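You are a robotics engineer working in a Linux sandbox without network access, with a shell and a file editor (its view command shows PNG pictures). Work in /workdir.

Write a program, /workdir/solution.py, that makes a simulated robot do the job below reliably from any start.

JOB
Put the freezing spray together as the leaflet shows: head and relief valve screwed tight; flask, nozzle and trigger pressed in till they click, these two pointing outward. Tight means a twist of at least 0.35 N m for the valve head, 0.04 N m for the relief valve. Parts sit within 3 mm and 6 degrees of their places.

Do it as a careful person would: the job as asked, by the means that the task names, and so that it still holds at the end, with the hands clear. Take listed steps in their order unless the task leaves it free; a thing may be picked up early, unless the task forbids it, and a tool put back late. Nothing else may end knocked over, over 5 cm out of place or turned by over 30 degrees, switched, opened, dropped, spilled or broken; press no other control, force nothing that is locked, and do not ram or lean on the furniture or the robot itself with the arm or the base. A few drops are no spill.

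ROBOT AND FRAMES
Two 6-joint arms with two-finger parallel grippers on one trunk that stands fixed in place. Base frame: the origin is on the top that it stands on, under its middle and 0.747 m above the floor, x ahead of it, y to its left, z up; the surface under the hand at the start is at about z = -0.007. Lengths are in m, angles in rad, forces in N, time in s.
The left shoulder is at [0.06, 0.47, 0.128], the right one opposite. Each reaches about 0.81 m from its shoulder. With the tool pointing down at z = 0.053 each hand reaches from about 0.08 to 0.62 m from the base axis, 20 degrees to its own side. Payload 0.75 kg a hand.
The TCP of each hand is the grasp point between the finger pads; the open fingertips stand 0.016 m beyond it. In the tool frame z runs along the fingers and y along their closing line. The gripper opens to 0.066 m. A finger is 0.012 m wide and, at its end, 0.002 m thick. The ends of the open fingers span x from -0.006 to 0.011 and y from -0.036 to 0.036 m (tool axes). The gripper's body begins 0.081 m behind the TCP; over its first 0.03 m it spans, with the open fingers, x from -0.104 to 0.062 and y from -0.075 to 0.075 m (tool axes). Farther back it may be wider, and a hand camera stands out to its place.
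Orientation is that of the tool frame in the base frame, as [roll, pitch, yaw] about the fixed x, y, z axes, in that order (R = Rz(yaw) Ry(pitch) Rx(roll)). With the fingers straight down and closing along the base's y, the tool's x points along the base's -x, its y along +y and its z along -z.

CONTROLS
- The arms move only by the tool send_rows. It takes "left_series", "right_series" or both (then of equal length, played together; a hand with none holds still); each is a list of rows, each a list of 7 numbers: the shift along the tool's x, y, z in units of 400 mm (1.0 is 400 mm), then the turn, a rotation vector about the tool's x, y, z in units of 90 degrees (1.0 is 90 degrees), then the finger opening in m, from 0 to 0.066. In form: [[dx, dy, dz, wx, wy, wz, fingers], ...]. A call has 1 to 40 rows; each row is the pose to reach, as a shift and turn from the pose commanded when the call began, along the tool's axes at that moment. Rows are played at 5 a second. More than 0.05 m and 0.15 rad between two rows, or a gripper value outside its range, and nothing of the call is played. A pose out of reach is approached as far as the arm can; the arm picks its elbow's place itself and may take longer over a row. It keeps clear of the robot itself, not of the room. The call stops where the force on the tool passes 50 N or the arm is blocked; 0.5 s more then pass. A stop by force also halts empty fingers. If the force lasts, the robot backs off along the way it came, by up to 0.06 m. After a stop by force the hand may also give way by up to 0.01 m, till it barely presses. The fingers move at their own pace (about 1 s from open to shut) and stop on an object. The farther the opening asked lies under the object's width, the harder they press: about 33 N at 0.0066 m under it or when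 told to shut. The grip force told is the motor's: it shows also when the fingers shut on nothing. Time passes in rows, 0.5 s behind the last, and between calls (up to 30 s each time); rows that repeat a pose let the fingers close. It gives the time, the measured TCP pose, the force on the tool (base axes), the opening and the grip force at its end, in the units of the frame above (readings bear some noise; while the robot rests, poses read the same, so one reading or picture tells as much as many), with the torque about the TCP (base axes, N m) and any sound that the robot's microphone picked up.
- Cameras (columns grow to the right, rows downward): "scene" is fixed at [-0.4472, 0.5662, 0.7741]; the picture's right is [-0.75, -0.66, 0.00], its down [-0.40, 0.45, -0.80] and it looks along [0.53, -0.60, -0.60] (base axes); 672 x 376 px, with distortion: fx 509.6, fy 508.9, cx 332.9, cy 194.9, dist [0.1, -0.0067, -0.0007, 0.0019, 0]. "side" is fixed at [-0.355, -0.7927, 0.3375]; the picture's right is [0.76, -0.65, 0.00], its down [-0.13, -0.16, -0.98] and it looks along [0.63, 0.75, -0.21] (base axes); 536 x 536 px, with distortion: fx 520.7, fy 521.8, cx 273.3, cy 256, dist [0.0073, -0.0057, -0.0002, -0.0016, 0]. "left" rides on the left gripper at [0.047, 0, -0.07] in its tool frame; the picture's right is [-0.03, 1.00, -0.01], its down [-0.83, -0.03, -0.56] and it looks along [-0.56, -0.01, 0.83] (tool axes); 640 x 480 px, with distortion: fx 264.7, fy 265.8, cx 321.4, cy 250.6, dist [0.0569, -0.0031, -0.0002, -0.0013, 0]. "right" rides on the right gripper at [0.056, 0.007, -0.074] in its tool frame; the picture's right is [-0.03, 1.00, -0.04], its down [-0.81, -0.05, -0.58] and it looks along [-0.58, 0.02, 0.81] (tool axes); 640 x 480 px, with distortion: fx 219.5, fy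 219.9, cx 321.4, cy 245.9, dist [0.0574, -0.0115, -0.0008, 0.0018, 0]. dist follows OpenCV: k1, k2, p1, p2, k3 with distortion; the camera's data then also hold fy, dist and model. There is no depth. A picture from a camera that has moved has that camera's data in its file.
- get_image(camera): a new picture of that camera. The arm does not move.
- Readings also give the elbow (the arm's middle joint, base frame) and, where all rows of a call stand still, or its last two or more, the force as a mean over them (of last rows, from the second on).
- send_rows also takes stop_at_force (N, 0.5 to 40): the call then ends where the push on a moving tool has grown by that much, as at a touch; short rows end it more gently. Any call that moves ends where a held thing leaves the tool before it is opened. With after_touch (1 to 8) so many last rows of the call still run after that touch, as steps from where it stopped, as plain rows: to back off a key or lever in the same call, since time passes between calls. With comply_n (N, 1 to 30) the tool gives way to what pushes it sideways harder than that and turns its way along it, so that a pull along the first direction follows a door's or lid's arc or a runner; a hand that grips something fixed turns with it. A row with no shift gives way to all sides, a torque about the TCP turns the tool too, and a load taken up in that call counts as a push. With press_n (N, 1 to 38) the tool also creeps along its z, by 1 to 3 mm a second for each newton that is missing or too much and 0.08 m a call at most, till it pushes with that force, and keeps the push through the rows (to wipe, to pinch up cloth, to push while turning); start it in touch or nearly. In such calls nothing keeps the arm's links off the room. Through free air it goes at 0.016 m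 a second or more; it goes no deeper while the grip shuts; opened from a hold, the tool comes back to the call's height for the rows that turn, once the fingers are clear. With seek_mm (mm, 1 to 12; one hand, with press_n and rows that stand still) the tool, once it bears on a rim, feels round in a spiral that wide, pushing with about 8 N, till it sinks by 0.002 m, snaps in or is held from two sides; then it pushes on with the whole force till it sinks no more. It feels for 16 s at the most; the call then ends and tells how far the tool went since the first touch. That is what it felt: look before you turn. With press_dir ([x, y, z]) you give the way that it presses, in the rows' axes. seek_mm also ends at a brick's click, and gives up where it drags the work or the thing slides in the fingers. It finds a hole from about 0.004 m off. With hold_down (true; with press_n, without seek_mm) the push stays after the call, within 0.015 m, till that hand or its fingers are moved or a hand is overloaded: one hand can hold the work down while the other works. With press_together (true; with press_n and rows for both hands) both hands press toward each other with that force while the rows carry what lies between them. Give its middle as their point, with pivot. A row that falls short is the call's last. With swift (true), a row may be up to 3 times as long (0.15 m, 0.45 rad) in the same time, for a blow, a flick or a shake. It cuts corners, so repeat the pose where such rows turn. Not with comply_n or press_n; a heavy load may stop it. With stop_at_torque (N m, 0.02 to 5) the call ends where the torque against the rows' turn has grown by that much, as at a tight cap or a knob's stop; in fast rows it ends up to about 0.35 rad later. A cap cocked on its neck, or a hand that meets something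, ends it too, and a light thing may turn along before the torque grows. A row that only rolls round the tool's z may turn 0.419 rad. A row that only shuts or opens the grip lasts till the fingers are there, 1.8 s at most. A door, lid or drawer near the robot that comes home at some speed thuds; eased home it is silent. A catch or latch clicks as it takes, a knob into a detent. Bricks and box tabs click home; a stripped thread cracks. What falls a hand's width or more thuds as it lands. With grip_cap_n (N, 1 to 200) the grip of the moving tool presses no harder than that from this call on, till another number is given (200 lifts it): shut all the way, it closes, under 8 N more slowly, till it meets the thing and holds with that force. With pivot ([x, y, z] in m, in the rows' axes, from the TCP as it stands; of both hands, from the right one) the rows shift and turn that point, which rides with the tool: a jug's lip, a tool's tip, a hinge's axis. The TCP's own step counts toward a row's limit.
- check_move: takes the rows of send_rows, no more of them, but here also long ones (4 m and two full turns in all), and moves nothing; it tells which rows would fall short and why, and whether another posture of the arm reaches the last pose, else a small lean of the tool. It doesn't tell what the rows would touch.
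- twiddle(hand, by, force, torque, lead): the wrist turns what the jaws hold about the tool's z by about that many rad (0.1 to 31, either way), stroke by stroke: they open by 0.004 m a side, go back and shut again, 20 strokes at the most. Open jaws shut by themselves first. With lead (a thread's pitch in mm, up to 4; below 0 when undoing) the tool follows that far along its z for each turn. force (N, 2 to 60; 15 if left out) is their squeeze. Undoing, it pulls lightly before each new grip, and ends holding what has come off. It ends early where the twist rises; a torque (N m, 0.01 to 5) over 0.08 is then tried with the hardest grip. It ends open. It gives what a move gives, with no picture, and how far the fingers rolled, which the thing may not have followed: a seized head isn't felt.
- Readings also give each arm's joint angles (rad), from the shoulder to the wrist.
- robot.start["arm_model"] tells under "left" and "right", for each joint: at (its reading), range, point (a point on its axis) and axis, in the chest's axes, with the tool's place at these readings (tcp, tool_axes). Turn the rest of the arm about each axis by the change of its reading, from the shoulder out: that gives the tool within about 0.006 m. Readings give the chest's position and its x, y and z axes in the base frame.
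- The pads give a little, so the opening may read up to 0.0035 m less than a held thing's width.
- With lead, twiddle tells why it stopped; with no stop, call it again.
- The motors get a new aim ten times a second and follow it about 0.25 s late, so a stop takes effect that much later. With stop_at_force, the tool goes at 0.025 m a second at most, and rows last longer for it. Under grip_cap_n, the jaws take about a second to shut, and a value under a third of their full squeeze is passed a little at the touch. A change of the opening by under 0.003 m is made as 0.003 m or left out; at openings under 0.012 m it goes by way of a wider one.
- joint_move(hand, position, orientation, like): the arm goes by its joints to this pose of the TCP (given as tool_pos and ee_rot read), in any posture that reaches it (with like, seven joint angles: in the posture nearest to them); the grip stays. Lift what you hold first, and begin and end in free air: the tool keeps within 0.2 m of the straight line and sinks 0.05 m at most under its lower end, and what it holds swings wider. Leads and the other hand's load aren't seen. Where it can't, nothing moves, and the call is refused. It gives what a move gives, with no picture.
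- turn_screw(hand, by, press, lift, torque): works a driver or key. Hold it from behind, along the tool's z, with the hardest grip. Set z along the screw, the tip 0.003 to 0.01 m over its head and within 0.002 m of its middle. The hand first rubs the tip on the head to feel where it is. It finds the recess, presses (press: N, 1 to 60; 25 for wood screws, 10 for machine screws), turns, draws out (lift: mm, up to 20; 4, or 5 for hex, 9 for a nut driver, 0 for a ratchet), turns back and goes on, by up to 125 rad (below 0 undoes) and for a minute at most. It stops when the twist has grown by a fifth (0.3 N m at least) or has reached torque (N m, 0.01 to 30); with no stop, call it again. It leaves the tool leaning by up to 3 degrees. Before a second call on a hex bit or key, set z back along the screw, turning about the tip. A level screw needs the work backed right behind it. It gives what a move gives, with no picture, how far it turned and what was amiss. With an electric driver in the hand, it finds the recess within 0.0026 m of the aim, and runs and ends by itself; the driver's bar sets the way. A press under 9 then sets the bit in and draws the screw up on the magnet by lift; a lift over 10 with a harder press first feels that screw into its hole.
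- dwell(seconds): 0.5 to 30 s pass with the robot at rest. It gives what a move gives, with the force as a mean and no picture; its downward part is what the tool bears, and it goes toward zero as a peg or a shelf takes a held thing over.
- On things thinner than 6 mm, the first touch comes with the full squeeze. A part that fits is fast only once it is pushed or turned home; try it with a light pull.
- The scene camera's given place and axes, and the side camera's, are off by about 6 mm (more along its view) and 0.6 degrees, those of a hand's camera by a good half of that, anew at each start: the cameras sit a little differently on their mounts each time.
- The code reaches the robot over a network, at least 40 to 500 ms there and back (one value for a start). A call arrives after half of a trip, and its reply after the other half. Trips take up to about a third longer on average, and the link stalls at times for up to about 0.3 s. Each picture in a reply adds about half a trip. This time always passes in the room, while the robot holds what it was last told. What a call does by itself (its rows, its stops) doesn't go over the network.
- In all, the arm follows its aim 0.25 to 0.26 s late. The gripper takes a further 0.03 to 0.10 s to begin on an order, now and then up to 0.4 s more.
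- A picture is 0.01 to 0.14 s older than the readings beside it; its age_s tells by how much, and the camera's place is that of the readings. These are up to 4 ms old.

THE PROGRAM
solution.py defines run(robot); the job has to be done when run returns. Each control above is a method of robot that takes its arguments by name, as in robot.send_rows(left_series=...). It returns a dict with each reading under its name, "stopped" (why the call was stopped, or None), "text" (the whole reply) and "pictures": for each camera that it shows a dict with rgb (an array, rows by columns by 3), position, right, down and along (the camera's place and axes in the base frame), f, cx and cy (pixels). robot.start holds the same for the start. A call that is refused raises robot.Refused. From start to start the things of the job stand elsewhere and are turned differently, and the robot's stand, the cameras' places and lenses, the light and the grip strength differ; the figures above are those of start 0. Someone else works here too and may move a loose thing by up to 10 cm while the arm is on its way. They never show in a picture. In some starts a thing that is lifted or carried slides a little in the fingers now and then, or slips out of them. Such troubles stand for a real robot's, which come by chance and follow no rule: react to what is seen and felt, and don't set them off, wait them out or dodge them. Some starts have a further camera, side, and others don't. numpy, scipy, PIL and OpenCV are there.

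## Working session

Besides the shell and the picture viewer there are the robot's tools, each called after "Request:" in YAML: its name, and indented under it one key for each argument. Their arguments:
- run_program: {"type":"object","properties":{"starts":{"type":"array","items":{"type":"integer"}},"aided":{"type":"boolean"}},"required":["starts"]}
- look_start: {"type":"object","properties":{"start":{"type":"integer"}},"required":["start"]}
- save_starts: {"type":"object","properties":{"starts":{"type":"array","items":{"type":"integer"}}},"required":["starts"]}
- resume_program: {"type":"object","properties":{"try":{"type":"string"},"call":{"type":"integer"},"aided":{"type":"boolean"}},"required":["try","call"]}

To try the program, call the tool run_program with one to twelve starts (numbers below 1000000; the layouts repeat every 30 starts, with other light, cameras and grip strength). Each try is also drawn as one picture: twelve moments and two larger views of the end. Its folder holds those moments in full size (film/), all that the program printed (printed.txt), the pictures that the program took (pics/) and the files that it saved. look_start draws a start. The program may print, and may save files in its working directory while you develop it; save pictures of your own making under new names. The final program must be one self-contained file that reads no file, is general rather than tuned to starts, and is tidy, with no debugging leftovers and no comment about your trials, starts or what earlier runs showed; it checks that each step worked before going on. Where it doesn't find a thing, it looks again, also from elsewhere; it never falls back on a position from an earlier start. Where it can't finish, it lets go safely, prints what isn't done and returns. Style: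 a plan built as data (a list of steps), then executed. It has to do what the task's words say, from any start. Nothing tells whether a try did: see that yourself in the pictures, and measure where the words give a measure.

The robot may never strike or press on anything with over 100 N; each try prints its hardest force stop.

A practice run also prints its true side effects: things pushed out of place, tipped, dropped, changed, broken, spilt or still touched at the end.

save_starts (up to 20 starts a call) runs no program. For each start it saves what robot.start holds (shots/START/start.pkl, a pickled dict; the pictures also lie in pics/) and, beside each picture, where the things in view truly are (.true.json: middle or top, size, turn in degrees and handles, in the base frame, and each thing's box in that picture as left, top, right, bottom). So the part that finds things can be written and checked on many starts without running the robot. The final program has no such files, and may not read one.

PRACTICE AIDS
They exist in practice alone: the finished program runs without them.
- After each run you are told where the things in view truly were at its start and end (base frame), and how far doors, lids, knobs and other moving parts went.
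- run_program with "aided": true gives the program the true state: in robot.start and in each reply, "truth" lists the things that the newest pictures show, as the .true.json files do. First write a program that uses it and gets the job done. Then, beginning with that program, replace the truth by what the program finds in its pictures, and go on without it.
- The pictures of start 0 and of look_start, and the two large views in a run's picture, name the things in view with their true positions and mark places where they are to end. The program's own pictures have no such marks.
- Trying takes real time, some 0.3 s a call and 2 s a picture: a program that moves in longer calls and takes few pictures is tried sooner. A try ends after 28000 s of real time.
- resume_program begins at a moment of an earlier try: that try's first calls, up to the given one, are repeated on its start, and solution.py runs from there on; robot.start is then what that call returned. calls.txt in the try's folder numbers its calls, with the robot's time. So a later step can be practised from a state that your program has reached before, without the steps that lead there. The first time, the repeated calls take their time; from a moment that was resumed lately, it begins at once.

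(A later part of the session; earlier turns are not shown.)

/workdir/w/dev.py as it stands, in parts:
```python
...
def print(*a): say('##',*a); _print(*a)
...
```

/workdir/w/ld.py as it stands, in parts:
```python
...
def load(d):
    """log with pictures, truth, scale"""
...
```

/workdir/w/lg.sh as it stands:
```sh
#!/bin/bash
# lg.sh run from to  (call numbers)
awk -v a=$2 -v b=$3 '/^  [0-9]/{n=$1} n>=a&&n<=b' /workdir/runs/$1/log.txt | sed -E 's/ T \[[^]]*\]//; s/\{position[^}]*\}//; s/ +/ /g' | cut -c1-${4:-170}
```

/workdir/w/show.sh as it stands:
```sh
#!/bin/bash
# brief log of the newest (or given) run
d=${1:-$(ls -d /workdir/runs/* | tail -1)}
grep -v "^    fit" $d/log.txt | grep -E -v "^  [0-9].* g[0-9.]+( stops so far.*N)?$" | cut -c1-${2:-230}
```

```bash
cd /workdir && cat w/ld.py; cat > w/tr.py <<'EOF'
# tr.py run from to names... : truth trace
import pickle,sys,numpy as np
NAMES=dict(foot='spray foot',flask='spray flask',sleeve='insulating sleeve',ring='seal ring',tube='dip tube',head='valve head',valve='relief valve',nozzle='spray nozzle',trigger='spray trigger',stand='spray parts stand')
L=pickle.load(open(f'/workdir/runs/{sys.argv[1]}/log.pkl','rb')); last=None
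for i in range(int(sys.argv[2]),min(int(sys.argv[3]),len(L))):
    r=L[i]; T={t['name']:t for t in r.get('truth',[])}
    s=' '.join(f"{n}{[round(c*1000) for c in T[NAMES[n]]['centre']]}y{T[NAMES[n]].get('yaw')}t{T[NAMES[n]].get('tilt')}" for n in sys.argv[4:] if NAMES[n] in T)
    if s and s!=last: print(i,r.get('time'),r['call'][:4],s)
    last=s or last
EOF
python3 w/tr.py 038_start0 240 650 foot flask sleeve head | awk 'NR<60 || NR%6==0' | cut -c1-170
```

```text
import glob,pickle,sys,os,time
PIXEL_SHIFT=float(os.environ.get('PS',0))
for _f in sorted(glob.glob('/workdir/lib/*.py')): exec(compile(open(_f).read(),_f,'exec'))
np.set_printoptions(precision=2,suppress=True,linewidth=200)
def tool(r,h): return frame(r[h+'_tool_pos'],Rotation.from_euler('xyz',r[h+'_ee_rot']).as_matrix())
def canvas(pic,s=2): return cv2.resize((255*(pic.rgb[...,::-1]/255)**.7).astype(np.uint8),None,fx=s,fy=s,interpolation=cv2.INTER_CUBIC)
def dots(im,px,col=(0,255,255),s=2):
    for u in px: cv2.circle(im,tuple(int(v) for v in np.round(((u+.5)*s-.5)*8)),5,col,-1,cv2.LINE_AA,3)
NAMES=dict(foot='spray foot',flask='spray flask',sleeve='insulating sleeve',ring='seal ring',tube='dip tube',head='valve head',valve='relief valve',nozzle='spray nozzle',trigger='spray trigger',stand='spray parts stand')
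def tpose(T,n,k):
    t=T[NAMES[n]]; R=rot(Z*(t.get('yaw',0)+(180 if n=='trigger' else 0))*DEG)
    z=t['foot_top_z'][0] if 'foot_top_z' in t else t['top_z']-.0045*k
    return frame(np.r_[t['centre'][:2],z+(.05*k if n=='trigger' else 0)]+R@X*k*dict(nozzle=-.0285,trigger=-.0155).get(n,0),R)
def tile(fit,label='',S=240):
    o=fit.outline()
    if o is None: return np.zeros((S,S,3),np.uint8)
    lo,hi=o.pixels.min(0),o.pixels.max(0); c=(lo+hi)/2; s=S*.8/(hi-lo).max()
    im=cv2.warpAffine((255*(fit.picture.rgb[...,::-1].clip(0,255)/255)**.8).astype(np.uint8),np.array([[s,0,S/2-s*c[0]],[0,s,S/2-s*c[1]]]),(S,S),flags=cv2.INTER_CUBIC)
    for u in o.pixels: cv2.circle(im,tuple(int(v) for v in ((u-c)*s+S/2)*8),6,(255,255,0),-1,cv2.LINE_AA,3)
    im=im[::-1,::-1].copy(); cv2.putText(im,f'{label} {fit.support:.2f} s{fit.seen:.1f}',(2,12),0,.42,(0,0,0),3); cv2.putText(im,f'{label} {fit.support:.2f} s{fit.seen:.1f}',(2,12),0,.42,(0,255,255),1); return im
def sheet(tl,cols=8,out='/workdir/w/a.png'):
    tl=list(tl)
    while len(tl)%cols: tl.append(0*tl[0])
    cv2.imwrite(out,np.vstack([np.hstack(tl[i:i+cols]) for i in range(0,len(tl),cols)]))
def load(d):
    """log with pictures, truth, scale"""
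    L=pickle.load(open(d+'/log.pkl','rb')); T={}; F={c:sorted(glob.glob(f'{d}/pics/*_{c}.png'),key=lambda f:int(os.path.basename(f).split('_')[0])) for c in('left','right','scene','side')}
    if len(F['left']+F['right'])>sum(c in('left','right') for r in L for c in r.get('pictures',{})): print('picture count differs')
    for i,r in enumerate(L):
        for t in r.get('truth',[]): T.setdefault(t['name'],t)
        for c,p in r.get('pictures',{}).items():
            if p['rgb'] is None: p['file']=F[c].pop(0) if F[c] else None
    return L,T,(T['spray parts stand']['size'][0]/.22 if T else None)
def pic(p): return p if p['rgb'] is not None else {**p,'rgb':cv2.imread(p['file'])[...,::-1]}
def views_of(w,L,first=1,last=None):
    out=[]; rep=L[0]
    for i,r in enumerate(L[:last]):
        if 'time' in r: rep=r; continue
        for h,c in r['pictures'].items():
            if h in w.tools and i>=first: v=View(w.cameras[h],rep,pic(c)); v.n=i; v.tool=w.tools[h]; out.append(v)
    return out
def world_of(L):
    w=World(dict(L[0],pictures={c:pic(p) for c,p in L[0]['pictures'].items()}))
    return w
def refits(d,want=lambda r:True):
    L,_,_=load(d); P={}
    for r in pickle.load(open(d+'/fits.pkl','rb')):
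        r['name']=r['bodies'][0][0]
        if not want(r): continue
        if r['n'] not in P: P={r['n']:Picture(pic(L[r['n']]['pictures'][r['side']]),r['cast'])}
        B=[Body(SHAPES[k] if k in SHAPES else SQUASHED[k[:-1]] if str(k)[-1]=='*' else TRUNK_SHAPE if k=='trunk' else gripper_shape(k),p,s) for k,p,s in r['bodies']]
        yield r,Fit(P[r['n']],r['camera'],B[0],B[1:],r['prior'])
240 328.2 send foot[135, -10, 6]y-97.0t0 flask[135, -10, 65]y-135.0t0 sleeve[134, -9, 56]y179.0t0 head[135, -10, 141]y-50.0t0
257 356.7 send foot[135, -10, 6]y-97.0t0 flask[135, -10, 65]y-135.0t0 sleeve[134, -8, 57]y-179.0t0 head[135, -10, 141]y-50.0t0
258 357.9 send foot[134, -9, 6]y-97.0t0 flask[134, -9, 64]y-135.0t0 sleeve[134, -8, 56]y-179.0t0 head[134, -9, 141]y-50.0t0
259 361.4 send foot[134, -9, 6]y-97.0t0 flask[134, -9, 65]y-135.0t0 sleeve[134, -8, 56]y-180.0t0 head[134, -9, 141]y-50.0t0
266 369.6 send foot[134, -7, 3]y-97.0t0 flask[134, -7, 61]y-135.0t0 sleeve[134, -6, 49]y-180.0t0 head[134, -8, 139]y-50.0t1
267 373.1 send foot[134, -7, 3]y-97.0t0 flask[134, -7, 62]y-135.0t0 sleeve[134, -6, 50]y-180.0t0 head[134, -7, 138]y-140.0t0
268 374.5 send foot[134, -7, 4]y-97.0t0 flask[134, -7, 62]y-135.0t0 sleeve[134, -5, 51]y-180.0t0 head[134, -7, 138]y-141.0t0
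269 378.6 send foot[134, -7, 6]y-97.0t0 flask[134, -7, 65]y-135.0t0 sleeve[134, -5, 56]y-180.0t0 head[134, -7, 141]y-141.0t0
272 382.1 send foot[134, -6, 5]y-97.0t1 flask[134, -6, 64]y-135.0t1 sleeve[134, -5, 54]y-180.0t1 head[135, -7, 140]y-135.0t1
273 385.5 send foot[134, -5, 5]y-97.0t0 flask[134, -6, 63]y-135.0t1 sleeve[134, -5, 54]y-180.0t1 head[134, -6, 139]y136.0t1
274 386.9 send foot[134, -5, 6]y-97.0t0 flask[134, -5, 64]y-135.0t0 sleeve[134, -4, 56]y-180.0t0 head[134, -5, 140]y136.0t0
275 391.0 send foot[134, -5, 6]y-97.0t0 flask[134, -5, 65]y-135.0t0 sleeve[134, -4, 56]y-180.0t0 head[134, -5, 140]y136.0t0
277 393.5 send foot[134, -4, 6]y-96.0t1 flask[134, -5, 64]y-135.0t1 sleeve[134, -4, 55]y-180.0t1 head[135, -6, 140]y144.0t1
278 396.9 send foot[134, -4, 5]y-96.0t1 flask[133, -5, 64]y-134.0t1 sleeve[134, -4, 54]y-180.0t1 head[133, -6, 139]y55.0t1
279 398.3 send foot[134, -4, 5]y-96.0t0 flask[134, -4, 64]y-134.0t0 sleeve[134, -3, 55]y-180.0t0 head[134, -4, 139]y55.0t0
280 402.4 send foot[134, -4, 6]y-96.0t0 flask[134, -4, 64]y-134.0t0 sleeve[134, -3, 56]y-180.0t0 head[134, -4, 140]y60.0t0
281 403.8 send foot[134, -3, 6]y-97.0t1 flask[134, -4, 65]y-135.0t1 sleeve[134, -3, 56]y-180.0t1 head[135, -5, 140]y72.0t1
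282 407.2 send foot[133, -3, 7]y-96.0t1 flask[133, -4, 65]y-134.0t1 sleeve[133, -3, 56]y-180.0t1 head[133, -6, 140]y-18.0t1
283 408.7 send foot[133, -3, 5]y-96.0t0 flask[133, -3, 63]y-134.0t0 sleeve[133, -2, 54]y-180.0t1 head[133, -3, 138]y-20.0t0
284 412.7 send foot[133, -3, 6]y-96.0t0 flask[133, -3, 65]y-134.0t0 sleeve[133, -2, 56]y180.0t0 head[133, -3, 139]y-20.0t0
286 414.8 send foot[133, -3, 6]y-96.0t0 flask[133, -3, 64]y-134.0t0 sleeve[133, -2, 55]y180.0t0 head[133, -3, 139]y-20.0t0
287 415.8 send foot[133, -3, 5]y-96.0t0 flask[133, -3, 64]y-134.0t0 sleeve[133, -2, 55]y180.0t0 head[133, -3, 139]y-20.0t0
291 419.9 send foot[133, -3, 5]y-96.0t0 flask[133, -3, 64]y-134.0t0 sleeve[133, -2, 55]y180.0t0 head[133, -3, 139]y-18.0t0
292 421.9 send foot[134, -3, 6]y-97.0t1 flask[135, -4, 65]y-135.0t1 sleeve[134, -3, 56]y180.0t1 head[135, -6, 140]y-9.0t1
293 425.3 send foot[133, -3, 7]y-96.0t2 flask[133, -5, 65]y-135.0t2 sleeve[133, -3, 56]y180.0t2 head[132, -8, 140]y-98.0t2
294 426.7 send foot[134, -2, 6]y-97.0t0 flask[134, -2, 64]y-135.0t0 sleeve[133, -2, 56]y180.0t1 head[134, -2, 138]y-100.0t0
295 430.8 send foot[133, -2, 6]y-96.0t1 flask[133, -3, 65]y-134.0t1 sleeve[133, -2, 56]y180.0t1 head[133, -4, 139]y-58.0t1
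296 431.8 send foot[133, -2, 6]y-96.0t1 flask[133, -3, 64]y-134.0t1 sleeve[133, -2, 56]y180.0t1 head[133, -4, 139]y-58.0t1
297 432.8 send foot[133, -2, 6]y-96.0t1 flask[133, -3, 64]y-134.0t1 sleeve[133, -2, 55]y180.0t1 head[133, -4, 139]y-58.0t1
299 434.9 send foot[133, -2, 6]y-96.0t1 flask[133, -3, 64]y-134.0t1 sleeve[133, -2, 55]y180.0t1 head[134, -4, 139]y-58.0t1
300 435.9 send foot[133, -2, 6]y-96.0t1 flask[133, -3, 64]y-134.0t1 sleeve[133, -2, 55]y180.0t1 head[133, -4, 139]y-58.0t1
301 437.0 send foot[133, -2, 6]y-96.0t1 flask[133, -3, 64]y-134.0t1 sleeve[133, -2, 55]y180.0t1 head[133, -3, 139]y-58.0t1
302 438.4 send foot[133, -2, 7]y-96.0t2 flask[133, -4, 65]y-134.0t2 sleeve[133, -3, 56]y180.0t2 head[134, -6, 140]y-56.0t2
303 441.9 send foot[133, -2, 7]y-97.0t2 flask[133, -4, 65]y-135.0t2 sleeve[133, -3, 57]y180.0t2 head[132, -6, 139]y-145.0t2
304 443.3 send foot[134, -2, 5]y-97.0t0 flask[134, -2, 63]y-135.0t0 sleeve[133, -2, 55]y180.0t1 head[134, -2, 138]y-148.0t0
305 447.3 send foot[134, -2, 7]y-97.0t1 flask[134, -3, 65]y-135.0t1 sleeve[133, -2, 57]y180.0t1 head[133, -4, 139]y-84.0t1
306 448.4 send foot[133, -2, 6]y-96.0t1 flask[133, -3, 65]y-135.0t1 sleeve[133, -2, 57]y180.0t1 head[133, -4, 139]y-83.0t1
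307 449.8 send foot[133, -2, 8]y-96.0t2 flask[133, -5, 66]y-135.0t2 sleeve[133, -3, 58]y180.0t2 head[134, -7, 140]y-81.0t2
308 453.2 send foot[134, -2, 7]y-97.0t2 flask[133, -4, 66]y-136.0t2 sleeve[133, -3, 57]y180.0t2 head[132, -7, 140]y-171.0t2
309 454.7 send foot[134, -2, 5]y-97.0t0 flask[134, -2, 64]y-136.0t0 sleeve[134, -2, 55]y180.0t1 head[134, -2, 138]y-174.0t0
310 458.7 send foot[134, -2, 7]y-97.0t1 flask[134, -3, 65]y-135.0t1 sleeve[133, -2, 57]y180.0t1 head[133, -4, 139]y-108.0t1
311 459.8 send foot[133, -2, 7]y-97.0t1 flask[133, -3, 65]y-135.0t1 sleeve[133, -2, 56]y180.0t1 head[133, -4, 139]y-104.0t1
312 461.2 send foot[134, -2, 7]y-97.0t2 flask[134, -4, 66]y-135.0t2 sleeve[134, -3, 57]y180.0t2 head[134, -7, 140]y-95.0t2
313 464.6 send foot[133, -2, 7]y-97.0t2 flask[132, -4, 66]y-135.0t2 sleeve[133, -3, 57]y180.0t2 head[132, -7, 140]y176.0t2
314 466.1 send foot[133, -2, 5]y-97.0t0 flask[133, -2, 64]y-135.0t0 sleeve[133, -2, 55]y180.0t2 head[133, -1, 137]y172.0t0
315 470.1 send foot[133, -2, 7]y-97.0t1 flask[133, -3, 65]y-135.0t1 sleeve[133, -2, 57]y180.0t1 head[133, -4, 139]y-136.0t1
316 471.1 send foot[133, -2, 6]y-97.0t0 flask[133, -2, 64]y-135.0t0 sleeve[133, -1, 56]y180.0t1 head[133, -3, 139]y-135.0t0
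319 474.6 send foot[133, -2, 7]y-97.0t2 flask[133, -4, 65]y-135.0t2 sleeve[133, -2, 57]y180.0t2 head[133, -6, 140]y-131.0t2
320 478.1 send foot[133, -2, 7]y-97.0t2 flask[133, -4, 65]y-135.0t2 sleeve[133, -2, 57]y179.0t2 head[132, -6, 139]y140.0t2
321 479.5 send foot[134, -2, 5]y-97.0t0 flask[134, -2, 64]y-136.0t0 sleeve[133, -2, 56]y180.0t1 head[134, -2, 138]y135.0t0
322 483.6 send foot[132, -1, 6]y-96.0t1 flask[132, -3, 65]y-134.0t1 sleeve[132, -2, 56]y179.0t1 head[132, -5, 139]y-160.0t1
323 484.6 send foot[132, -1, 6]y-96.0t1 flask[132, -3, 65]y-134.0t1 sleeve[132, -2, 56]y179.0t1 head[132, -5, 139]y-159.0t1
326 487.7 send foot[132, -1, 6]y-96.0t1 flask[132, -3, 65]y-134.0t1 sleeve[132, -2, 56]y179.0t1 head[132, -4, 139]y-159.0t1
329 490.8 send foot[132, -1, 6]y-96.0t1 flask[132, -3, 65]y-134.0t1 sleeve[132, -2, 56]y179.0t1 head[133, -4, 139]y-159.0t1
330 491.8 send foot[133, -1, 6]y-96.0t1 flask[133, -3, 65]y-134.0t1 sleeve[133, -1, 56]y180.0t1 head[133, -4, 139]y-160.0t1
331 493.2 send foot[133, -2, 7]y-96.0t2 flask[133, -4, 66]y-134.0t2 sleeve[133, -3, 57]y179.0t2 head[133, -7, 140]y-159.0t2
332 496.7 send foot[133, -2, 8]y-97.0t3 flask[132, -4, 66]y-135.0t3 sleeve[132, -3, 57]y179.0t2 head[131, -7, 139]y111.0t3
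333 498.1 send foot[134, -1, 5]y-97.0t0 flask[134, -1, 64]y-135.0t0 sleeve[133, -1, 56]y180.0t2 head[134, -1, 137]y108.0t0
334 502.2 send foot[133, -1, 6]y-96.0t2 flask[132, -2, 65]y-134.0t2 sleeve[132, -1, 56]y179.0t2 head[132, -4, 139]y174.0t2
335 503.2 send foot[132, -1, 6]y-95.0t1 flask[132, -2, 65]y-134.0t1 sleeve[132, -1, 56]y179.0t2 head[132, -4, 138]y174.0t1
343 514.7 send foot[134, -1, 5]y-97.0t0 flask[134, -1, 64]y-136.0t0 sleeve[134, -1, 56]y180.0t2 head[134, -1, 137]y84.0t0
349 523.6 send foot[134, -1, 7]y-97.0t2 flask[134, -3, 66]y-136.0t2 sleeve[133, -2, 57]y179.0t2 head[133, -6, 139]y110.0t2
355 528.6 send foot[134, -1, 7]y-97.0t2 flask[133, -3, 66]y-136.0t2 sleeve[133, -2, 57]y179.0t2 head[133, -6, 139]y73.0t2
361 533.6 send foot[133, -1, 7]y-97.0t2 flask[133, -3, 66]y-136.0t2 sleeve[133, -2, 57]y179.0t2 head[132, -6, 139]y35.0t2
368 544.2 send foot[133, -1, 8]y-97.0t3 flask[133, -4, 66]y-135.0t3 sleeve[133, -2, 58]y179.0t3 head[132, -8, 140]y86.0t3
374 549.2 send foot[133, -2, 8]y-97.0t2 flask[133, -4, 66]y-136.0t2 sleeve[133, -2, 58]y179.0t2 head[132, -7, 139]y50.0t2
380 554.1 send foot[133, -2, 8]y-97.0t2 flask[133, -4, 66]y-136.0t2 sleeve[133, -2, 58]y179.0t2 head[132, -7, 139]y14.0t2
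386 563.8 send foot[133, -1, 8]y-97.0t3 flask[133, -4, 66]y-135.0t3 sleeve[133, -2, 58]y180.0t3 head[133, -7, 139]y69.0t3
392 568.9 send foot[133, -1, 8]y-97.0t2 flask[133, -4, 66]y-136.0t2 sleeve[133, -2, 58]y180.0t2 head[132, -7, 139]y33.0t2
398 573.9 send foot[133, -2, 8]y-97.0t2 flask[132, -4, 66]y-136.0t2 sleeve[133, -2, 58]y180.0t2 head[132, -7, 139]y-4.0t2
404 583.0 send foot[132, -1, 7]y-96.0t2 flask[133, -3, 65]y-134.0t2 sleeve[132, -1, 56]y180.0t2 head[133, -5, 138]y60.0t2
411 589.8 send foot[133, -1, 7]y-97.0t2 flask[133, -3, 66]y-135.0t2 sleeve[133, -2, 57]y180.0t2 head[133, -6, 139]y45.0t2
417 594.8 send foot[133, -1, 8]y-97.0t3 flask[133, -4, 66]y-135.0t3 sleeve[133, -2, 57]y180.0t3 head[132, -7, 139]y9.0t3
423 600.4 send foot[133, -1, 6]y-97.0t1 flask[133, -1, 65]y-136.0t1 sleeve[133, -1, 57]y180.0t3 head[133, -2, 137]y-26.0t1
429 609.4 send foot[133, -1, 8]y-97.0t3 flask[133, -4, 66]y-136.0t3 sleeve[133, -2, 58]y180.0t3 head[133, -7, 139]y29.0t3
435 614.3 send foot[133, -1, 8]y-98.0t2 flask[133, -3, 66]y-136.0t2 sleeve[133, -2, 58]y180.0t2 head[132, -7, 139]y-7.0t3
441 619.3 send foot[134, -1, 8]y-98.0t2 flask[133, -3, 66]y-137.0t2 sleeve[133, -2, 58]y180.0t2 head[131, -6, 139]y-43.0t2
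448 630.3 send foot[133, -1, 8]y-97.0t3 flask[133, -4, 66]y-135.0t3 sleeve[133, -2, 58]y180.0t3 head[133, -7, 139]y21.0t3
454 635.4 send foot[133, -1, 8]y-97.0t2 flask[132, -4, 66]y-136.0t2 sleeve[133, -2, 58]y180.0t2 head[132, -7, 139]y-15.0t3
460 640.4 send foot[133, -1, 8]y-98.0t2 flask[132, -3, 66]y-136.0t2 sleeve[133, -2, 58]y180.0t2 head[131, -6, 139]y-51.0t2
466 649.8 send foot[133, -1, 8]y-97.0t3 flask[133, -4, 66]y-135.0t3 sleeve[133, -2, 58]y180.0t3 head[133, -8, 139]y-5.0t3
472 654.7 send foot[133, -1, 8]y-97.0t2 flask[132, -4, 66]y-136.0t3 sleeve[133, -2, 58]y180.0t3 head[132, -7, 139]y-40.0t3
478 659.7 send foot[133, -1, 8]y-98.0t2 flask[132, -3, 66]y-136.0t2 sleeve[133, -2, 58]y-180.0t2 head[132, -6, 138]y-77.0t2
485 670.2 send foot[132, -1, 8]y-97.0t3 flask[132, -4, 66]y-135.0t3 sleeve[132, -3, 58]y-180.0t3 head[133, -8, 139]y-31.0t3
491 675.2 send foot[132, -1, 8]y-97.0t3 flask[132, -4, 66]y-135.0t3 sleeve[132, -3, 58]y-180.0t3 head[131, -8, 139]y-66.0t3
497 680.4 send foot[132, -1, 8]y-97.0t3 flask[132, -4, 66]y-135.0t3 sleeve[132, -3, 58]y180.0t3 head[131, -8, 139]y-102.0t3
503 689.3 send foot[132, -1, 7]y-96.0t2 flask[132, -3, 65]y-134.0t2 sleeve[132, -1, 57]y-180.0t2 head[132, -5, 138]y-33.0t2
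509 694.9 send foot[132, -1, 8]y-97.0t3 flask[132, -4, 66]y-135.0t3 sleeve[132, -3, 58]y-180.0t3 head[131, -8, 139]y-60.0t3
515 699.9 send foot[133, -1, 8]y-97.0t3 flask[132, -4, 66]y-135.0t3 sleeve[132, -3, 58]y-180.0t3 head[131, -8, 139]y-97.0t3
521 706.4 send foot[133, -1, 6]y-97.0t0 flask[133, -2, 65]y-136.0t1 sleeve[133, -2, 57]y-180.0t2 head[133, -2, 137]y-122.0t1
543 735.0 send foot[133, -1, 6]y-98.0t0 flask[133, -1, 64]y-136.0t0 sleeve[133, -1, 56]y-180.0t1 head[133, -1, 136]y-133.0t0
549 740.1 send foot[133, -1, 6]y-98.0t0 flask[133, -1, 64]y-136.0t0 sleeve[133, -1, 56]y-180.0t1 head[133, -1, 136]y-169.0t0
555 745.1 send foot[133, -1, 6]y-98.0t0 flask[133, -1, 64]y-136.0t0 sleeve[133, -1, 56]y-180.0t1 head[133, -2, 136]y154.0t0
563 756.4 send foot[133, -2, 7]y-98.0t1 flask[133, -3, 65]y-136.0t1 sleeve[133, -1, 57]y-180.0t1 head[133, -4, 137]y132.0t1
569 761.5 send foot[133, -2, 6]y-98.0t1 flask[133, -2, 65]y-136.0t1 sleeve[133, -1, 57]y-180.0t1 head[133, -3, 136]y95.0t1
575 766.4 send foot[133, -2, 6]y-98.0t1 flask[133, -2, 65]y-137.0t1 sleeve[133, -1, 57]y-180.0t1 head[132, -3, 136]y59.0t1
584 778.9 send foot[133, -2, 6]y-98.0t1 flask[133, -3, 65]y-136.0t1 sleeve[133, -2, 57]y-180.0t1 head[133, -3, 136]y37.0t1
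590 783.9 send foot[133, -2, 6]y-98.0t1 flask[133, -3, 65]y-136.0t1 sleeve[133, -2, 57]y-180.0t1 head[133, -3, 136]y1.0t1
596 789.5 send foot[133, -2, 6]y-98.0t0 flask[133, -2, 64]y-136.0t0 sleeve[133, -2, 57]y-180.0t1 head[133, -2, 135]y-29.0t0
603 799.5 send foot[133, -2, 6]y-98.0t0 flask[133, -3, 65]y-136.0t1 sleeve[133, -2, 57]y-180.0t1 head[133, -3, 135]y-59.0t1
609 804.6 send foot[133, -2, 6]y-98.0t0 flask[133, -3, 65]y-137.0t0 sleeve[133, -2, 57]y-180.0t1 head[133, -3, 135]y-95.0t0
618 816.7 send foot[133, -2, 6]y-98.0t1 flask[133, -3, 65]y-137.0t1 sleeve[133, -2, 57]y-180.0t1 head[133, -4, 135]y-123.0t1
624 821.9 send foot[133, -2, 6]y-98.0t0 flask[133, -3, 65]y-137.0t0 sleeve[133, -2, 57]y-180.0t0 head[133, -3, 135]y-159.0t0
630 827.0 send foot[133, -3, 6]y-99.0t0 flask[133, -3, 65]y-137.0t0 sleeve[133, -2, 57]y-180.0t0 head[133, -3, 134]y165.0t0
638 838.5 send foot[133, -3, 6]y-99.0t0 flask[133, -3, 65]y-137.0t0 sleeve[133, -2, 57]y-180.0t0 head[133, -3, 135]y148.0t0
644 843.8 send foot[133, -3, 6]y-99.0t0 flask[133, -3, 65]y-138.0t0 sleeve[133, -2, 57]y-180.0t0 head[133, -3, 134]y113.0t0
```

```bash
cd /workdir && w/show.sh runs/038_start7 200 | sed -n 11,140p; python3 w/tr.py 038_start7 0 900 trigger | cut -c1-170
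```

```text
search flask 8 True [ 106.1 -242.7   -5. ] 0 <flask [0.108, -0.245, 0.056] y113.0 t0 z[-0.003, 0.115]>
== 1 set_foot call 21 real 91 k 0.928
in hand foot swing 0 [ 1.1 18.1  0.4] [ 1.2 -0.3] op -1.7
sink left -1.2 False
== 2 mount flask call 48 real 147 k 0.931
in hand flask swing -0 [ 0.1  0.  -0.4] [ 0.7 -0.2] op -0.4
  83 t142.8  {right: 2} [ 92.2 -41.  119.1] F [-0.4, 3.8, 10.5] T [-0.12, -0.21, -0.04] op31.0 g32.9 heard: snap
sink left 0.2 True
true flask[ 0.   0.  -0.5]y43t0
== 3 mount sleeve call 89 real 198 k 0.933
in hand sleeve swing 0 [-0.2 -0.1  0.3] [0.1 0.2] op -0.8
sink left -1.3 False
true sleeve[0.1 1.  0.2]y40t0
== 4 mount ring call 138 real 264 k 0.934
in hand ring swing -104 [-1.   0.1  2.4] [-4.1 -0.1] op -10.0
true ring[-0.1 -2.  -0.4]y-93t0
== 5 mount tube call 166 real 336 k 0.933
in hand tube swing -0 [-0.6  0.  -0.2] [-11.3   0. ] op -1.4
sink left -0.3 False
true tube[0.1 1.  0.9]y77t0
== 6 mount head call 221 real 414 k 0.933
in hand head swing -0 [-0.   0.   0.4] [0.7 0. ] op -0.1
sink left -2.3 False
true head[0.  0.  4.7]y-64t0
== 7 steady call 257 real 470 k 0.933
  261 t385.6  {right: 6} [  81.  -149.3   94.1] F [0.3, -3.9, 10.6] T [-0.33, 0.03, 0.0] op63.5 g0.1 right hand out of reach, approached as far as the arm can: row 4 (row 4: the arm would meet the rob
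true
== 8 screw head call 284 real 503 k 0.934
turn head 1 4
turn head 2 5
turn head 3 5
turn head 4 3
turn head 5 7
turn head 6 2
turn head 7 6
turn head 8 9
turn head 9 9
turn head 10 5
turn head 11 29
turn head 12 31 46 50 50 58
true head[ 0.   0.  -0.3]y55t0
== 9 face call 350 real 1059 k 0.934
search head 1 True [ 97.1 -51.8 104.6] 96 <head [0.096, -0.05, 0.129] y96.0 t0 z[0.106, 0.151]>
turn head 12 17
true
## Setback (turn the pegs clear of the holding hand): the left arm does not reach
== None recover call 366 real 1123 k 0.934
== 9 face call 368 real 1124 k 0.934
true
## Setback (turn the pegs clear of the holding hand): the left arm does not reach
== None recover call 368 real 1124 k 0.934
== 9 face call 370 real 1126 k 0.934
true
## Setback (turn the pegs clear of the holding hand): the left arm does not reach
== None recover call 370 real 1126 k 0.934
== 9 face call 372 real 1127 k 0.934
true
## Setback (turn the pegs clear of the holding hand): the left arm does not reach
== None recover call 372 real 1127 k 0.934
== None give_up call 374 real 1128 k 0.934
## Not done: turn the pegs clear of the holding hand; screw the relief valve on tight; press the trigger on, pointing outward; press the nozzle on, pointing outward; check that the valve head is still
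## 375 calls, 1128 s, cpu 65 s
0 0.0 star trigger[91, 188, 36]y-86.0t4
148 228.9 send trigger[108, 192, 10]y-126.0t90
150 231.7 send trigger[108, 194, 10]y-126.0t90
181 274.5 send trigger[108, 195, 10]y-126.0t90
```

```bash
cd /workdir && w/show.sh runs/038_start1 200 | sed -n 11,140p; python3 w/tr.py 038_start1 100 900 ring flask | cut -c1-170 | tail -50
```

```text
search flask 8 True [311.9 164.   -4.9] 0 <flask [0.318, 0.161, 0.06] y-113.0 t0 z[-0.002, 0.121]>
== 1 set_foot call 21 real 92 k 0.969
in hand foot swing 0 [  2.  -18.5   0.7] [1.6 0.1] op -2.2
sink left 0.1 False
== 2 mount flask call 48 real 143 k 0.972
in hand flask swing -0 [0.6 0.  0.6] [-0.1  0.1] op -0.7
  83 t133.0  {left: 2} [116.4   3.7 128.4] F [-0.5, 14.3, -1.5] T [-0.56, 0.17, 0.03] op32.0 g33.1 heard: snap
sink left -0.4 True
true flask[0.  0.  0.2]y-3t0
== 3 mount sleeve call 89 real 189 k 0.972
in hand sleeve swing 15 [-0.1  0.1 -0.4] [ 0.4 -0.2] op -1.3
sink left -1.5 False
true sleeve[ 0.   0.  -0.4]y74t0
== 4 mount ring call 139 real 253 k 0.972
in hand ring swing -98 [ 0.3 -0.1 -2.1] [-5.6 -0.3] op -8.3
sink left -2.7 False
true ring[-0.7  1.9 21.6]y112t0
## Setback (lay the seal ring round the neck): the ring has not gone home
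== None recover call 206 real 380 k 0.971
== 4 mount ring call 209 real 383 k 0.971
true ring[ 0.   0.  18.6]y112t0
## Setback (lay the seal ring round the neck): the ring does not show in the fingers
== None recover call 227 real 409 k 0.972
search ring 1 False [ 2.4  0.8 14.3] -176 <ring [0.121, 0.011, 0.119] yNone tNone z0.131>
== 4 mount ring call 232 real 414 k 0.972
search ring 8 False [ 2.4  0.8 14.3] -176 <ring [0.121, 0.011, 0.119] yNone tNone z0.131>
search ring 10 False [ 2.4  0.8 14.3] -176 <ring [0.121, 0.011, 0.119] yNone tNone z0.131>
true ring[ 0.   0.  18.6]y112t0
## Setback (lay the seal ring round the neck): not found: ring
== None recover call 272 real 462 k 0.972
search ring 1 False [ 2.4  0.8 14.3] -176 <ring [0.121, 0.011, 0.119] yNone tNone z0.131>
== 4 mount ring call 276 real 467 k 0.972
search ring 8 False [ 2.4  0.8 14.3] -176 <ring [0.121, 0.011, 0.119] yNone tNone z0.131>
search ring 10 False [ 2.4  0.8 14.3] -176 <ring [0.121, 0.011, 0.119] yNone tNone z0.131>
true ring[ 0.   0.  18.6]y112t0
## Setback (lay the seal ring round the neck): not found: ring
== None recover call 316 real 514 k 0.972
search ring 1 False [ 2.4  0.8 14.3] -176 <ring [0.121, 0.011, 0.119] yNone tNone z0.131>
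== None give_up call 320 real 518 k 0.972
## Not done: lay the seal ring round the neck; hang the dip tube into the flask; set the valve head on the neck; hold the spray steady; screw the valve head tight; turn the pegs clear of the holding h
## 322 calls, 520 s, cpu 70 s
100 153.2 send ring[138, -112, 15]yNonetNone flask[121, 10, 68]y-112.0t0
134 189.3 send ring[138, -112, 15]yNonetNone flask[121, 10, 67]y-112.0t0
136 191.7 send ring[138, -112, 15]yNonetNone flask[121, 10, 68]y-112.0t0
155 219.7 send ring[139, -112, 15]yNonetNone flask[121, 10, 68]y-112.0t0
157 221.8 send ring[138, -111, 38]yNonetNone flask[121, 10, 68]y-112.0t0
159 228.8 send ring[125, -52, 144]yNonetNone flask[121, 10, 68]y-112.0t0
161 232.8 send ring[122, 12, 222]yNonetNone flask[121, 10, 68]y-112.0t0
162 234.8 send ring[121, 11, 135]yNonetNone flask[121, 10, 68]y-112.0t0
164 236.4 send ring[124, 11, 133]yNonetNone flask[121, 10, 68]y-112.0t0
165 237.4 send ring[124, 10, 132]yNonetNone flask[121, 10, 68]y-112.0t0
168 240.4 send ring[124, 10, 131]yNonetNone flask[121, 10, 68]y-112.0t0
170 242.8 send ring[123, 10, 121]yNonetNone flask[121, 10, 68]y-112.0t0
172 246.0 send ring[123, 10, 120]yNonetNone flask[121, 10, 68]y-112.0t0
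190 270.1 send ring[123, 10, 121]yNonetNone flask[121, 10, 68]y-112.0t0
191 271.1 send ring[123, 10, 120]yNonetNone flask[121, 10, 68]y-112.0t0
202 282.5 send ring[123, 10, 121]yNonetNone flask[121, 10, 68]y-112.0t0
226 312.2 send ring[121, 11, 119]yNonetNone flask[121, 11, 68]y-112.0t0
```

```bash
cd /workdir && w/lg.sh 038_start7 138 166 190; python3 w/tr.py 038_start7 0 400 stand | cut -c1-170
```

```text
 139 t214.5 {right: 10} [ 178.6 -372.7 221. ] F [6.3, 7.5, 4.6] op65.7 g0.1
 140 t219.7 {left: 22} [166.6 43.9 99.5] F [-5.3, 18.1, -3.1] op66.0 g0.1
 fit 141l foot sup0.92 seen0.41 len405 m2.2 [ 1.6 1.2 2.2 -0.2 -0.5 0.1]
 fit 141l ring sup0.99 seen0.80 len346 m0.7 [ 0.7 1.1 0.1 -0.1 -0.1 0. ]
 fit 141l valve sup0.89 seen1.00 len73 m0.6 [ 1.2 -0.8 0.1 -0. 0. -0. ]
 fit 141l stand sup0.83 seen0.61 len1208 m2.5 [-1. 0.1 -1.9 -0.6 0.1 -0.3]
 fit 141l tube sup0.96 seen0.65 len191 m0.8 [ 0.7 0.3 0.7 0.4 -0.1 0. ]
 fit 141l nozzle sup0.87 seen0.96 len349 m0.4 [-0. 0.5 -0.2 0.1 0.2 0.3]
 142 t222.4 {left: 5} [168.1 46.9 58.7] F [0.9, -4.4, 6.1] op58.9 g0.0
 fit 143l ring sup0.97 seen1.00 len493 m1.2 [-0.1 -0.1 0.8 -0. -0.2 0. ]
 144 t224.2 {left: 3} [168. 46.1 51.3] F [3.0, -5.0, 5.8] op58.9 g0.0
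 145 t225.9 {left: 5} [168.2 46. 29. ] F [1.6, -4.4, 6.9] op58.9 g0.0
 fit 146l ring sup0.95 seen0.82 len469 m1.0 [-0.1 -0.1 -0. -0.1 -0.3 -0. ]
 147 t227.4 {left: 2} [168.1 46.5 25.9] F [-1.4, 4.5, 4.1] op58.9 g0.0
 148 t228.9 {left: 4} [168.2 46.8 25.8] F [-1.6, 4.5, -1.3] op34.1 g1.7
 fit 149l ring sup0.98 seen0.69 len235 m1.8 [-0.5 0.3 -1. 0.9 2.7 1.1]
 150 t231.7 {left: 6} [167.9 47.8 47.7] F [0.8, -4.2, -7.5] op33.5 g0.3
 fit 151l ring sup0.99 seen0.78 len264 m2.3 [-0.5 0.2 -1.3 0.7 3.1 -0.1]
in hand ring swing -104 [-1. 0.1 2.4] [-4.1 -0.1] op -10.0
 152 t235.5 {left: 13} [ 87.3 16.9 226.8] F [0.2, 21.9, -9.6] op36.0 g0.1
 fit 153l ring sup0.86 seen0.83 len285 m3.3 [ 0.7 0.5 1.7 2.1 -4. 0. ]
 fit 153l foot sup0.77 seen0.49 len329 m1.5 [ 0. 1.9 2.2 -0.1 0.1 -0. ]
 fit 153l flask sup0.89 seen0.71 len354 m1.2 [ 0.2 0.5 1.3 -0.2 -0. 0. ]
 fit 153l sleeve sup0.69 seen0.60 len322 m1.4 [ 0.1 0.6 2. 0.7 -0.4 -0.7]
 154 t238.5 {left: 7} [ 99.8 -42.2 153.3] F [-4.0, 24.2, -5.7] op36.0 g0.1
 155 t239.8 {left: 3} [ 99.5 -43.1 145.8] F [0.6, -5.8, 6.8] op36.0 g0.1
 fit 156l ring sup0.99 seen0.82 len282 m2.0 [ 0.9 0.5 1.4 1. -1.7 0.4]
 fit 156l foot sup0.77 seen0.46 len476 m1.0 [ 0.3 -0.5 0.8 -0.1 0. -0. ]
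 fit 156l flask sup0.94 seen0.21 len212 m0.2 [ 0.1 0. 0. -0. 0. 0. ]
 fit 156l sleeve sup0.84 seen0.50 len422 m1.0 [ 0. -0. 0.2 -0.2 -0.3 -0.4]
 157 t241.8 {left: 3} [ 99.2 -43.9 138.5] F [2.6, -24.3, 3.8] op36.0 g0.0
 158 t242.9 {left: 2} [ 99.6 -43. 136.4] F [-3.3, 21.5, -5.6] op36.0 g0.1
 159 t244.4 {left: 4} [ 99.5 -42.2 137.9] F [-2.6, 17.4, -7.9] op40.9 g0.1
 160 t245.9 {left: 4} [ 99.8 -42.4 137.9] F [0.1, -1.8, -1.4] op45.0 g0.0
 161 t247.8 {left: 6} [100.5 -44.2 123.3] F [2.9, -18.8, 1.0] op45.0 g0.0
 162 t249.4 {left: 4} [100.6 -44.2 123.2] F [-1.1, 5.0, -3.3] op58.9 g0.0
 163 t251.1 {left: 5} [100.7 -43.6 147.3] F [-0.7, 1.3, -10.1] op58.9 g0.1
 164 t254.6 {left: 14} [ 92.7 45.9 168. ] F [3.8, -20.6, 4.1] op58.9 g0.0
 165 t256.1 {left: 4} [ 92.5 46.1 167.7] F [-1.3, 6.1, -5.4] op66.0 g0.0
 fit 166l foot sup0.72 seen0.50 len304 m0.9 [-1. -0.2 0.8 -0.1 0.1 -0. ]
 fit 166l flask sup0.88 seen0.62 len290 m0.8 [0. 0.5 0.9 0. 0. 0. ]
 fit 166l sleeve sup0.67 seen0.51 len252 m0.6 [ 0. -0. -0.4 -0.1 0.1 0.1]
 fit 166l ring sup0.89 seen0.57 len163 m1.5 [ 1.3 1. 1.4 -0.9 1.6 0. ]
true ring[-0.1 -2. -0.4]y-93t0
== 5 mount tube call 166 real 336 k 0.933
0 0.0 star stand[130, 111, 45]y92.0t0
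148 228.9 send stand[130, 109, 45]y92.0t0
150 231.7 send stand[129, 111, 45]y92.0t0
181 274.5 send stand[129, 112, 45]y92.0t0
```

```bash
cd /workdir && grep -n "trigger" runs/038_start7/log.txt | head -8 | cut -c1-170; python3 - <<'EOF'
import pickle
L=pickle.load(open('/workdir/runs/038_start7/log.pkl','rb'))
print([(i,t['tilt']) for i,r in enumerate(L[:160]) for t in r.get('truth',[]) if t['name']=='spray trigger'])
print([(i,list(r['pictures'])) for i,r in enumerate(L[:160]) if r.get('pictures')])
EOF
w/lg.sh 038_start7 1 30 150 | grep -v fit
```

```text
22:search trigger 8 True [ 93.3 172.7  47.8] 93 <trigger [0.091, 0.188, 0.036] y-86.0 t4 z[0.001, 0.072]>
34:    fit 24r trigger sup0.79 seen0.77 len158 m0.8 [ 0.2  0.1 -0.4  0.3 -0.4 -0.5]
509:## Not done: turn the pegs clear of the holding hand; screw the relief valve on tight; press the trigger on, pointing outward; press the nozzle on, pointing outward; 
[(0, 4), (1, 4), (2, 4), (3, 4), (4, 4), (5, 4), (6, 4), (7, 4), (8, 4), (9, 4), (10, 4), (11, 4), (12, 4), (13, 4), (14, 4), (15, 4), (16, 4), (17, 4), (18, 4), (19, 4), (20, 4), (21, 4), (22, 4), (23, 4), (24, 4), (25, 4), (26, 4), (27, 4), (28, 4), (29, 4), (30, 4), (31, 4), (32, 4), (33, 4), (34, 4), (35, 4), (36, 4), (37, 4), (38, 4), (39, 4), (40, 4), (41, 4), (42, 4), (43, 4), (44, 4), (45, 4), (46, 4), (47, 4), (48, 4), (49, 4), (50, 4), (51, 4), (52, 4), (53, 4), (54, 4), (55, 4), (56, 4), (57, 4), (58, 4), (59, 4), (60, 4), (61, 4), (62, 4), (63, 4), (64, 4), (65, 4), (66, 4), (67, 4), (68, 4), (69, 4), (70, 4), (71, 4), (72, 4), (73, 4), (74, 4), (75, 4), (76, 4), (77, 4), (78, 4), (79, 4), (80, 4), (81, 4), (82, 4), (83, 4), (84, 4), (85, 4), (86, 4), (87, 4), (88, 4), (89, 4), (90, 4), (91, 4), (92, 4), (93, 4), (94, 4), (95, 4), (96, 4), (97, 4),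 (98, 4), (99, 4), (100, 4), (101, 4), (102, 4), (103, 4), (104, 4), (105, 4), (106, 4), (107, 4), (108, 4), (109, 4), (110, 4), (111, 4), (112, 4), (113, 4), (114, 4), (115, 4), (116, 4), (117, 4), (118, 4), (119, 4), (120, 4), (121, 4), (122, 4), (123, 4), (124, 4), (125, 4), (126, 4), (127, 4), (128, 4), (129, 4), (130, 4), (131, 4), (132, 4), (133, 4), (134, 4), (135, 4), (136, 4), (137, 4), (138, 4), (139, 4), (140, 4), (141, 4), (142, 4), (143, 4), (144, 4), (145, 4), (146, 4), (147, 4), (148, 90), (149, 90), (150, 90), (151, 90), (152, 90), (153, 90), (154, 90), (155, 90), (156, 90), (157, 90), (158, 90), (159, 90)]
[(0, ['scene', 'right', 'left', 'side']), (6, ['left']), (8, ['left']), (10, ['left']), (12, ['left']), (15, ['right']), (17, ['right']), (19, ['right']), (21, ['right']), (24, ['right']), (26, ['right']), (29, ['right']), (32, ['right']), (34, ['right']), (37, ['right']), (48, ['right']), (50, ['right']), (52, ['right']), (56, ['right']), (60, ['right']), (62, ['right']), (64, ['right']), (67, ['right']), (89, ['right']), (91, ['right']), (93, ['right']), (96, ['right']), (99, ['right']), (101, ['right']), (103, ['right']), (106, ['right']), (138, ['right']), (141, ['left']), (143, ['left']), (146, ['left']), (149, ['left']), (151, ['left']), (153, ['left']), (156, ['left'])]
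 1 t1.1 joint_movel {} [344.7 82.3 206.4] F [0.5, -1.7, -1.2] op66.0 g0.1
 2 t6.0 {left: 21} [180.2 379.6 218.4] F [7.0, -8.5, 6.5] op66.0 g0.0
 3 t6.9 joint_mover {} [ 315.2 -162.1 267.7] F [-5.2, -4.8, -7.0] op66.0 g0.1
 4 t11.8 {right: 21} [ 180.4 -379.4 219.1] F [6.4, 6.4, 4.5] op66.0 g0.1
 5 t13.7 {left: 6} [180. 380.8 219.5] F [1.2, 0.1, -5.7] op66.0 g0.0
 7 t15.9 {left: 6} [180. 281.2 217. ] F [-3.9, 9.7, -6.3] op66.0 g0.0
 9 t18.1 {left: 6} [180.3 180.4 217.8] F [-3.8, 12.7, -7.7] op66.0 g0.1
 11 t20.4 {left: 6} [179. 80.2 218.9] F [-3.8, 17.7, -8.6] op66.0 g0.1
 13 t24.2 {left: 14} [179. 381.3 217.4] F [7.0, -7.6, 5.9] op66.0 g0.0
 14 t26.2 {right: 6} [ 179.3 -379.6 220. ] F [5.9, 3.1, 2.2] op66.0 g0.0
 16 t28.4 {right: 6} [ 180.5 -281.6 217.8] F [-3.9, -8.3, -5.8] op66.0 g0.0
 18 t30.6 {right: 6} [ 179.8 -180.5 218.4] F [-3.2, -11.4, -3.9] op66.0 g0.0
 20 t32.8 {right: 6} [180.1 -78.7 217.9] F [-3.3, -15.0, -7.6] op66.0 g0.1
search foot 8 True [150.1 -98.5 -5. ] 0 <foot [0.154, -0.103, 0.009] y90.0 t0 z[-0.003, 0.021]>
search ring 8 True [163.3 41. 10.3] 0 <ring [0.165, 0.04, 0.013] yNone tNone z0.015>
search valve 8 True [145.3 87.4 2.6] 0 <valve [0.146, 0.087, 0.019] y-108.0 t0 z[0.004, 0.033]>
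search stand 8 True [129.6 110.5 -5. ] 91 <stand [0.13, 0.111, 0.045] y92.0 t0 z[-0.003, 0.094]>
search head 8 True [ 213. -254.5 -5. ] 126 <head [0.216, -0.256, 0.019] y126.0 t0 z[-0.003, 0.042]>
search tube 8 True [94.3 61.8 5.9] 92 <tube [0.094, 0.063, 0.057] y171.0 t0 z[0.008, 0.106]>
search nozzle 8 True [161.1 163. 22.4] 92 <nozzle [0.159, 0.19, 0.042] y92.0 t0 z[0.025, 0.059]>
search trigger 8 True [ 93.3 172.7 47.8] 93 <trigger [0.091, 0.188, 0.036] y-86.0 t4 z[0.001, 0.072]>
search sleeve 8 True [ 198.5 -355.3 -5.1] 0 <sleeve [0.202, -0.357, 0.032] y133.0 t0 z[-0.003, 0.067]>
search flask 8 True [ 106.1 -242.7 -5. ] 0 <flask [0.108, -0.245, 0.056] y113.0 t0 z[-0.003, 0.115]>
== 1 set_foot call 21 real 91 k 0.928
 22 t66.6 {right: 14} [ 182.3 -380.1 220.7] F [6.8, 8.0, 4.0] op66.0 g0.1
 23 t70.6 {right: 14} [175.7 -95.6 99.8] F [-2.5, -12.1, -0.1] op66.0 g0.0
 25 t73.2 {right: 5} [176.4 -95. 58.4] F [0.0, 2.8, 5.4] op22.6 g0.1
 27 t75.0 {right: 3} [175.5 -95.4 49.8] F [1.2, 2.1, 5.5] op22.6 g0.1
 28 t76.7 {right: 5} [176.3 -96. 25.5] F [-0.7, 2.3, 5.0] op22.6 g0.2
 30 t78.2 {right: 2} [176.5 -95.4 22.9] F [-0.4, -3.2, 4.9] op22.6 g0.1
```

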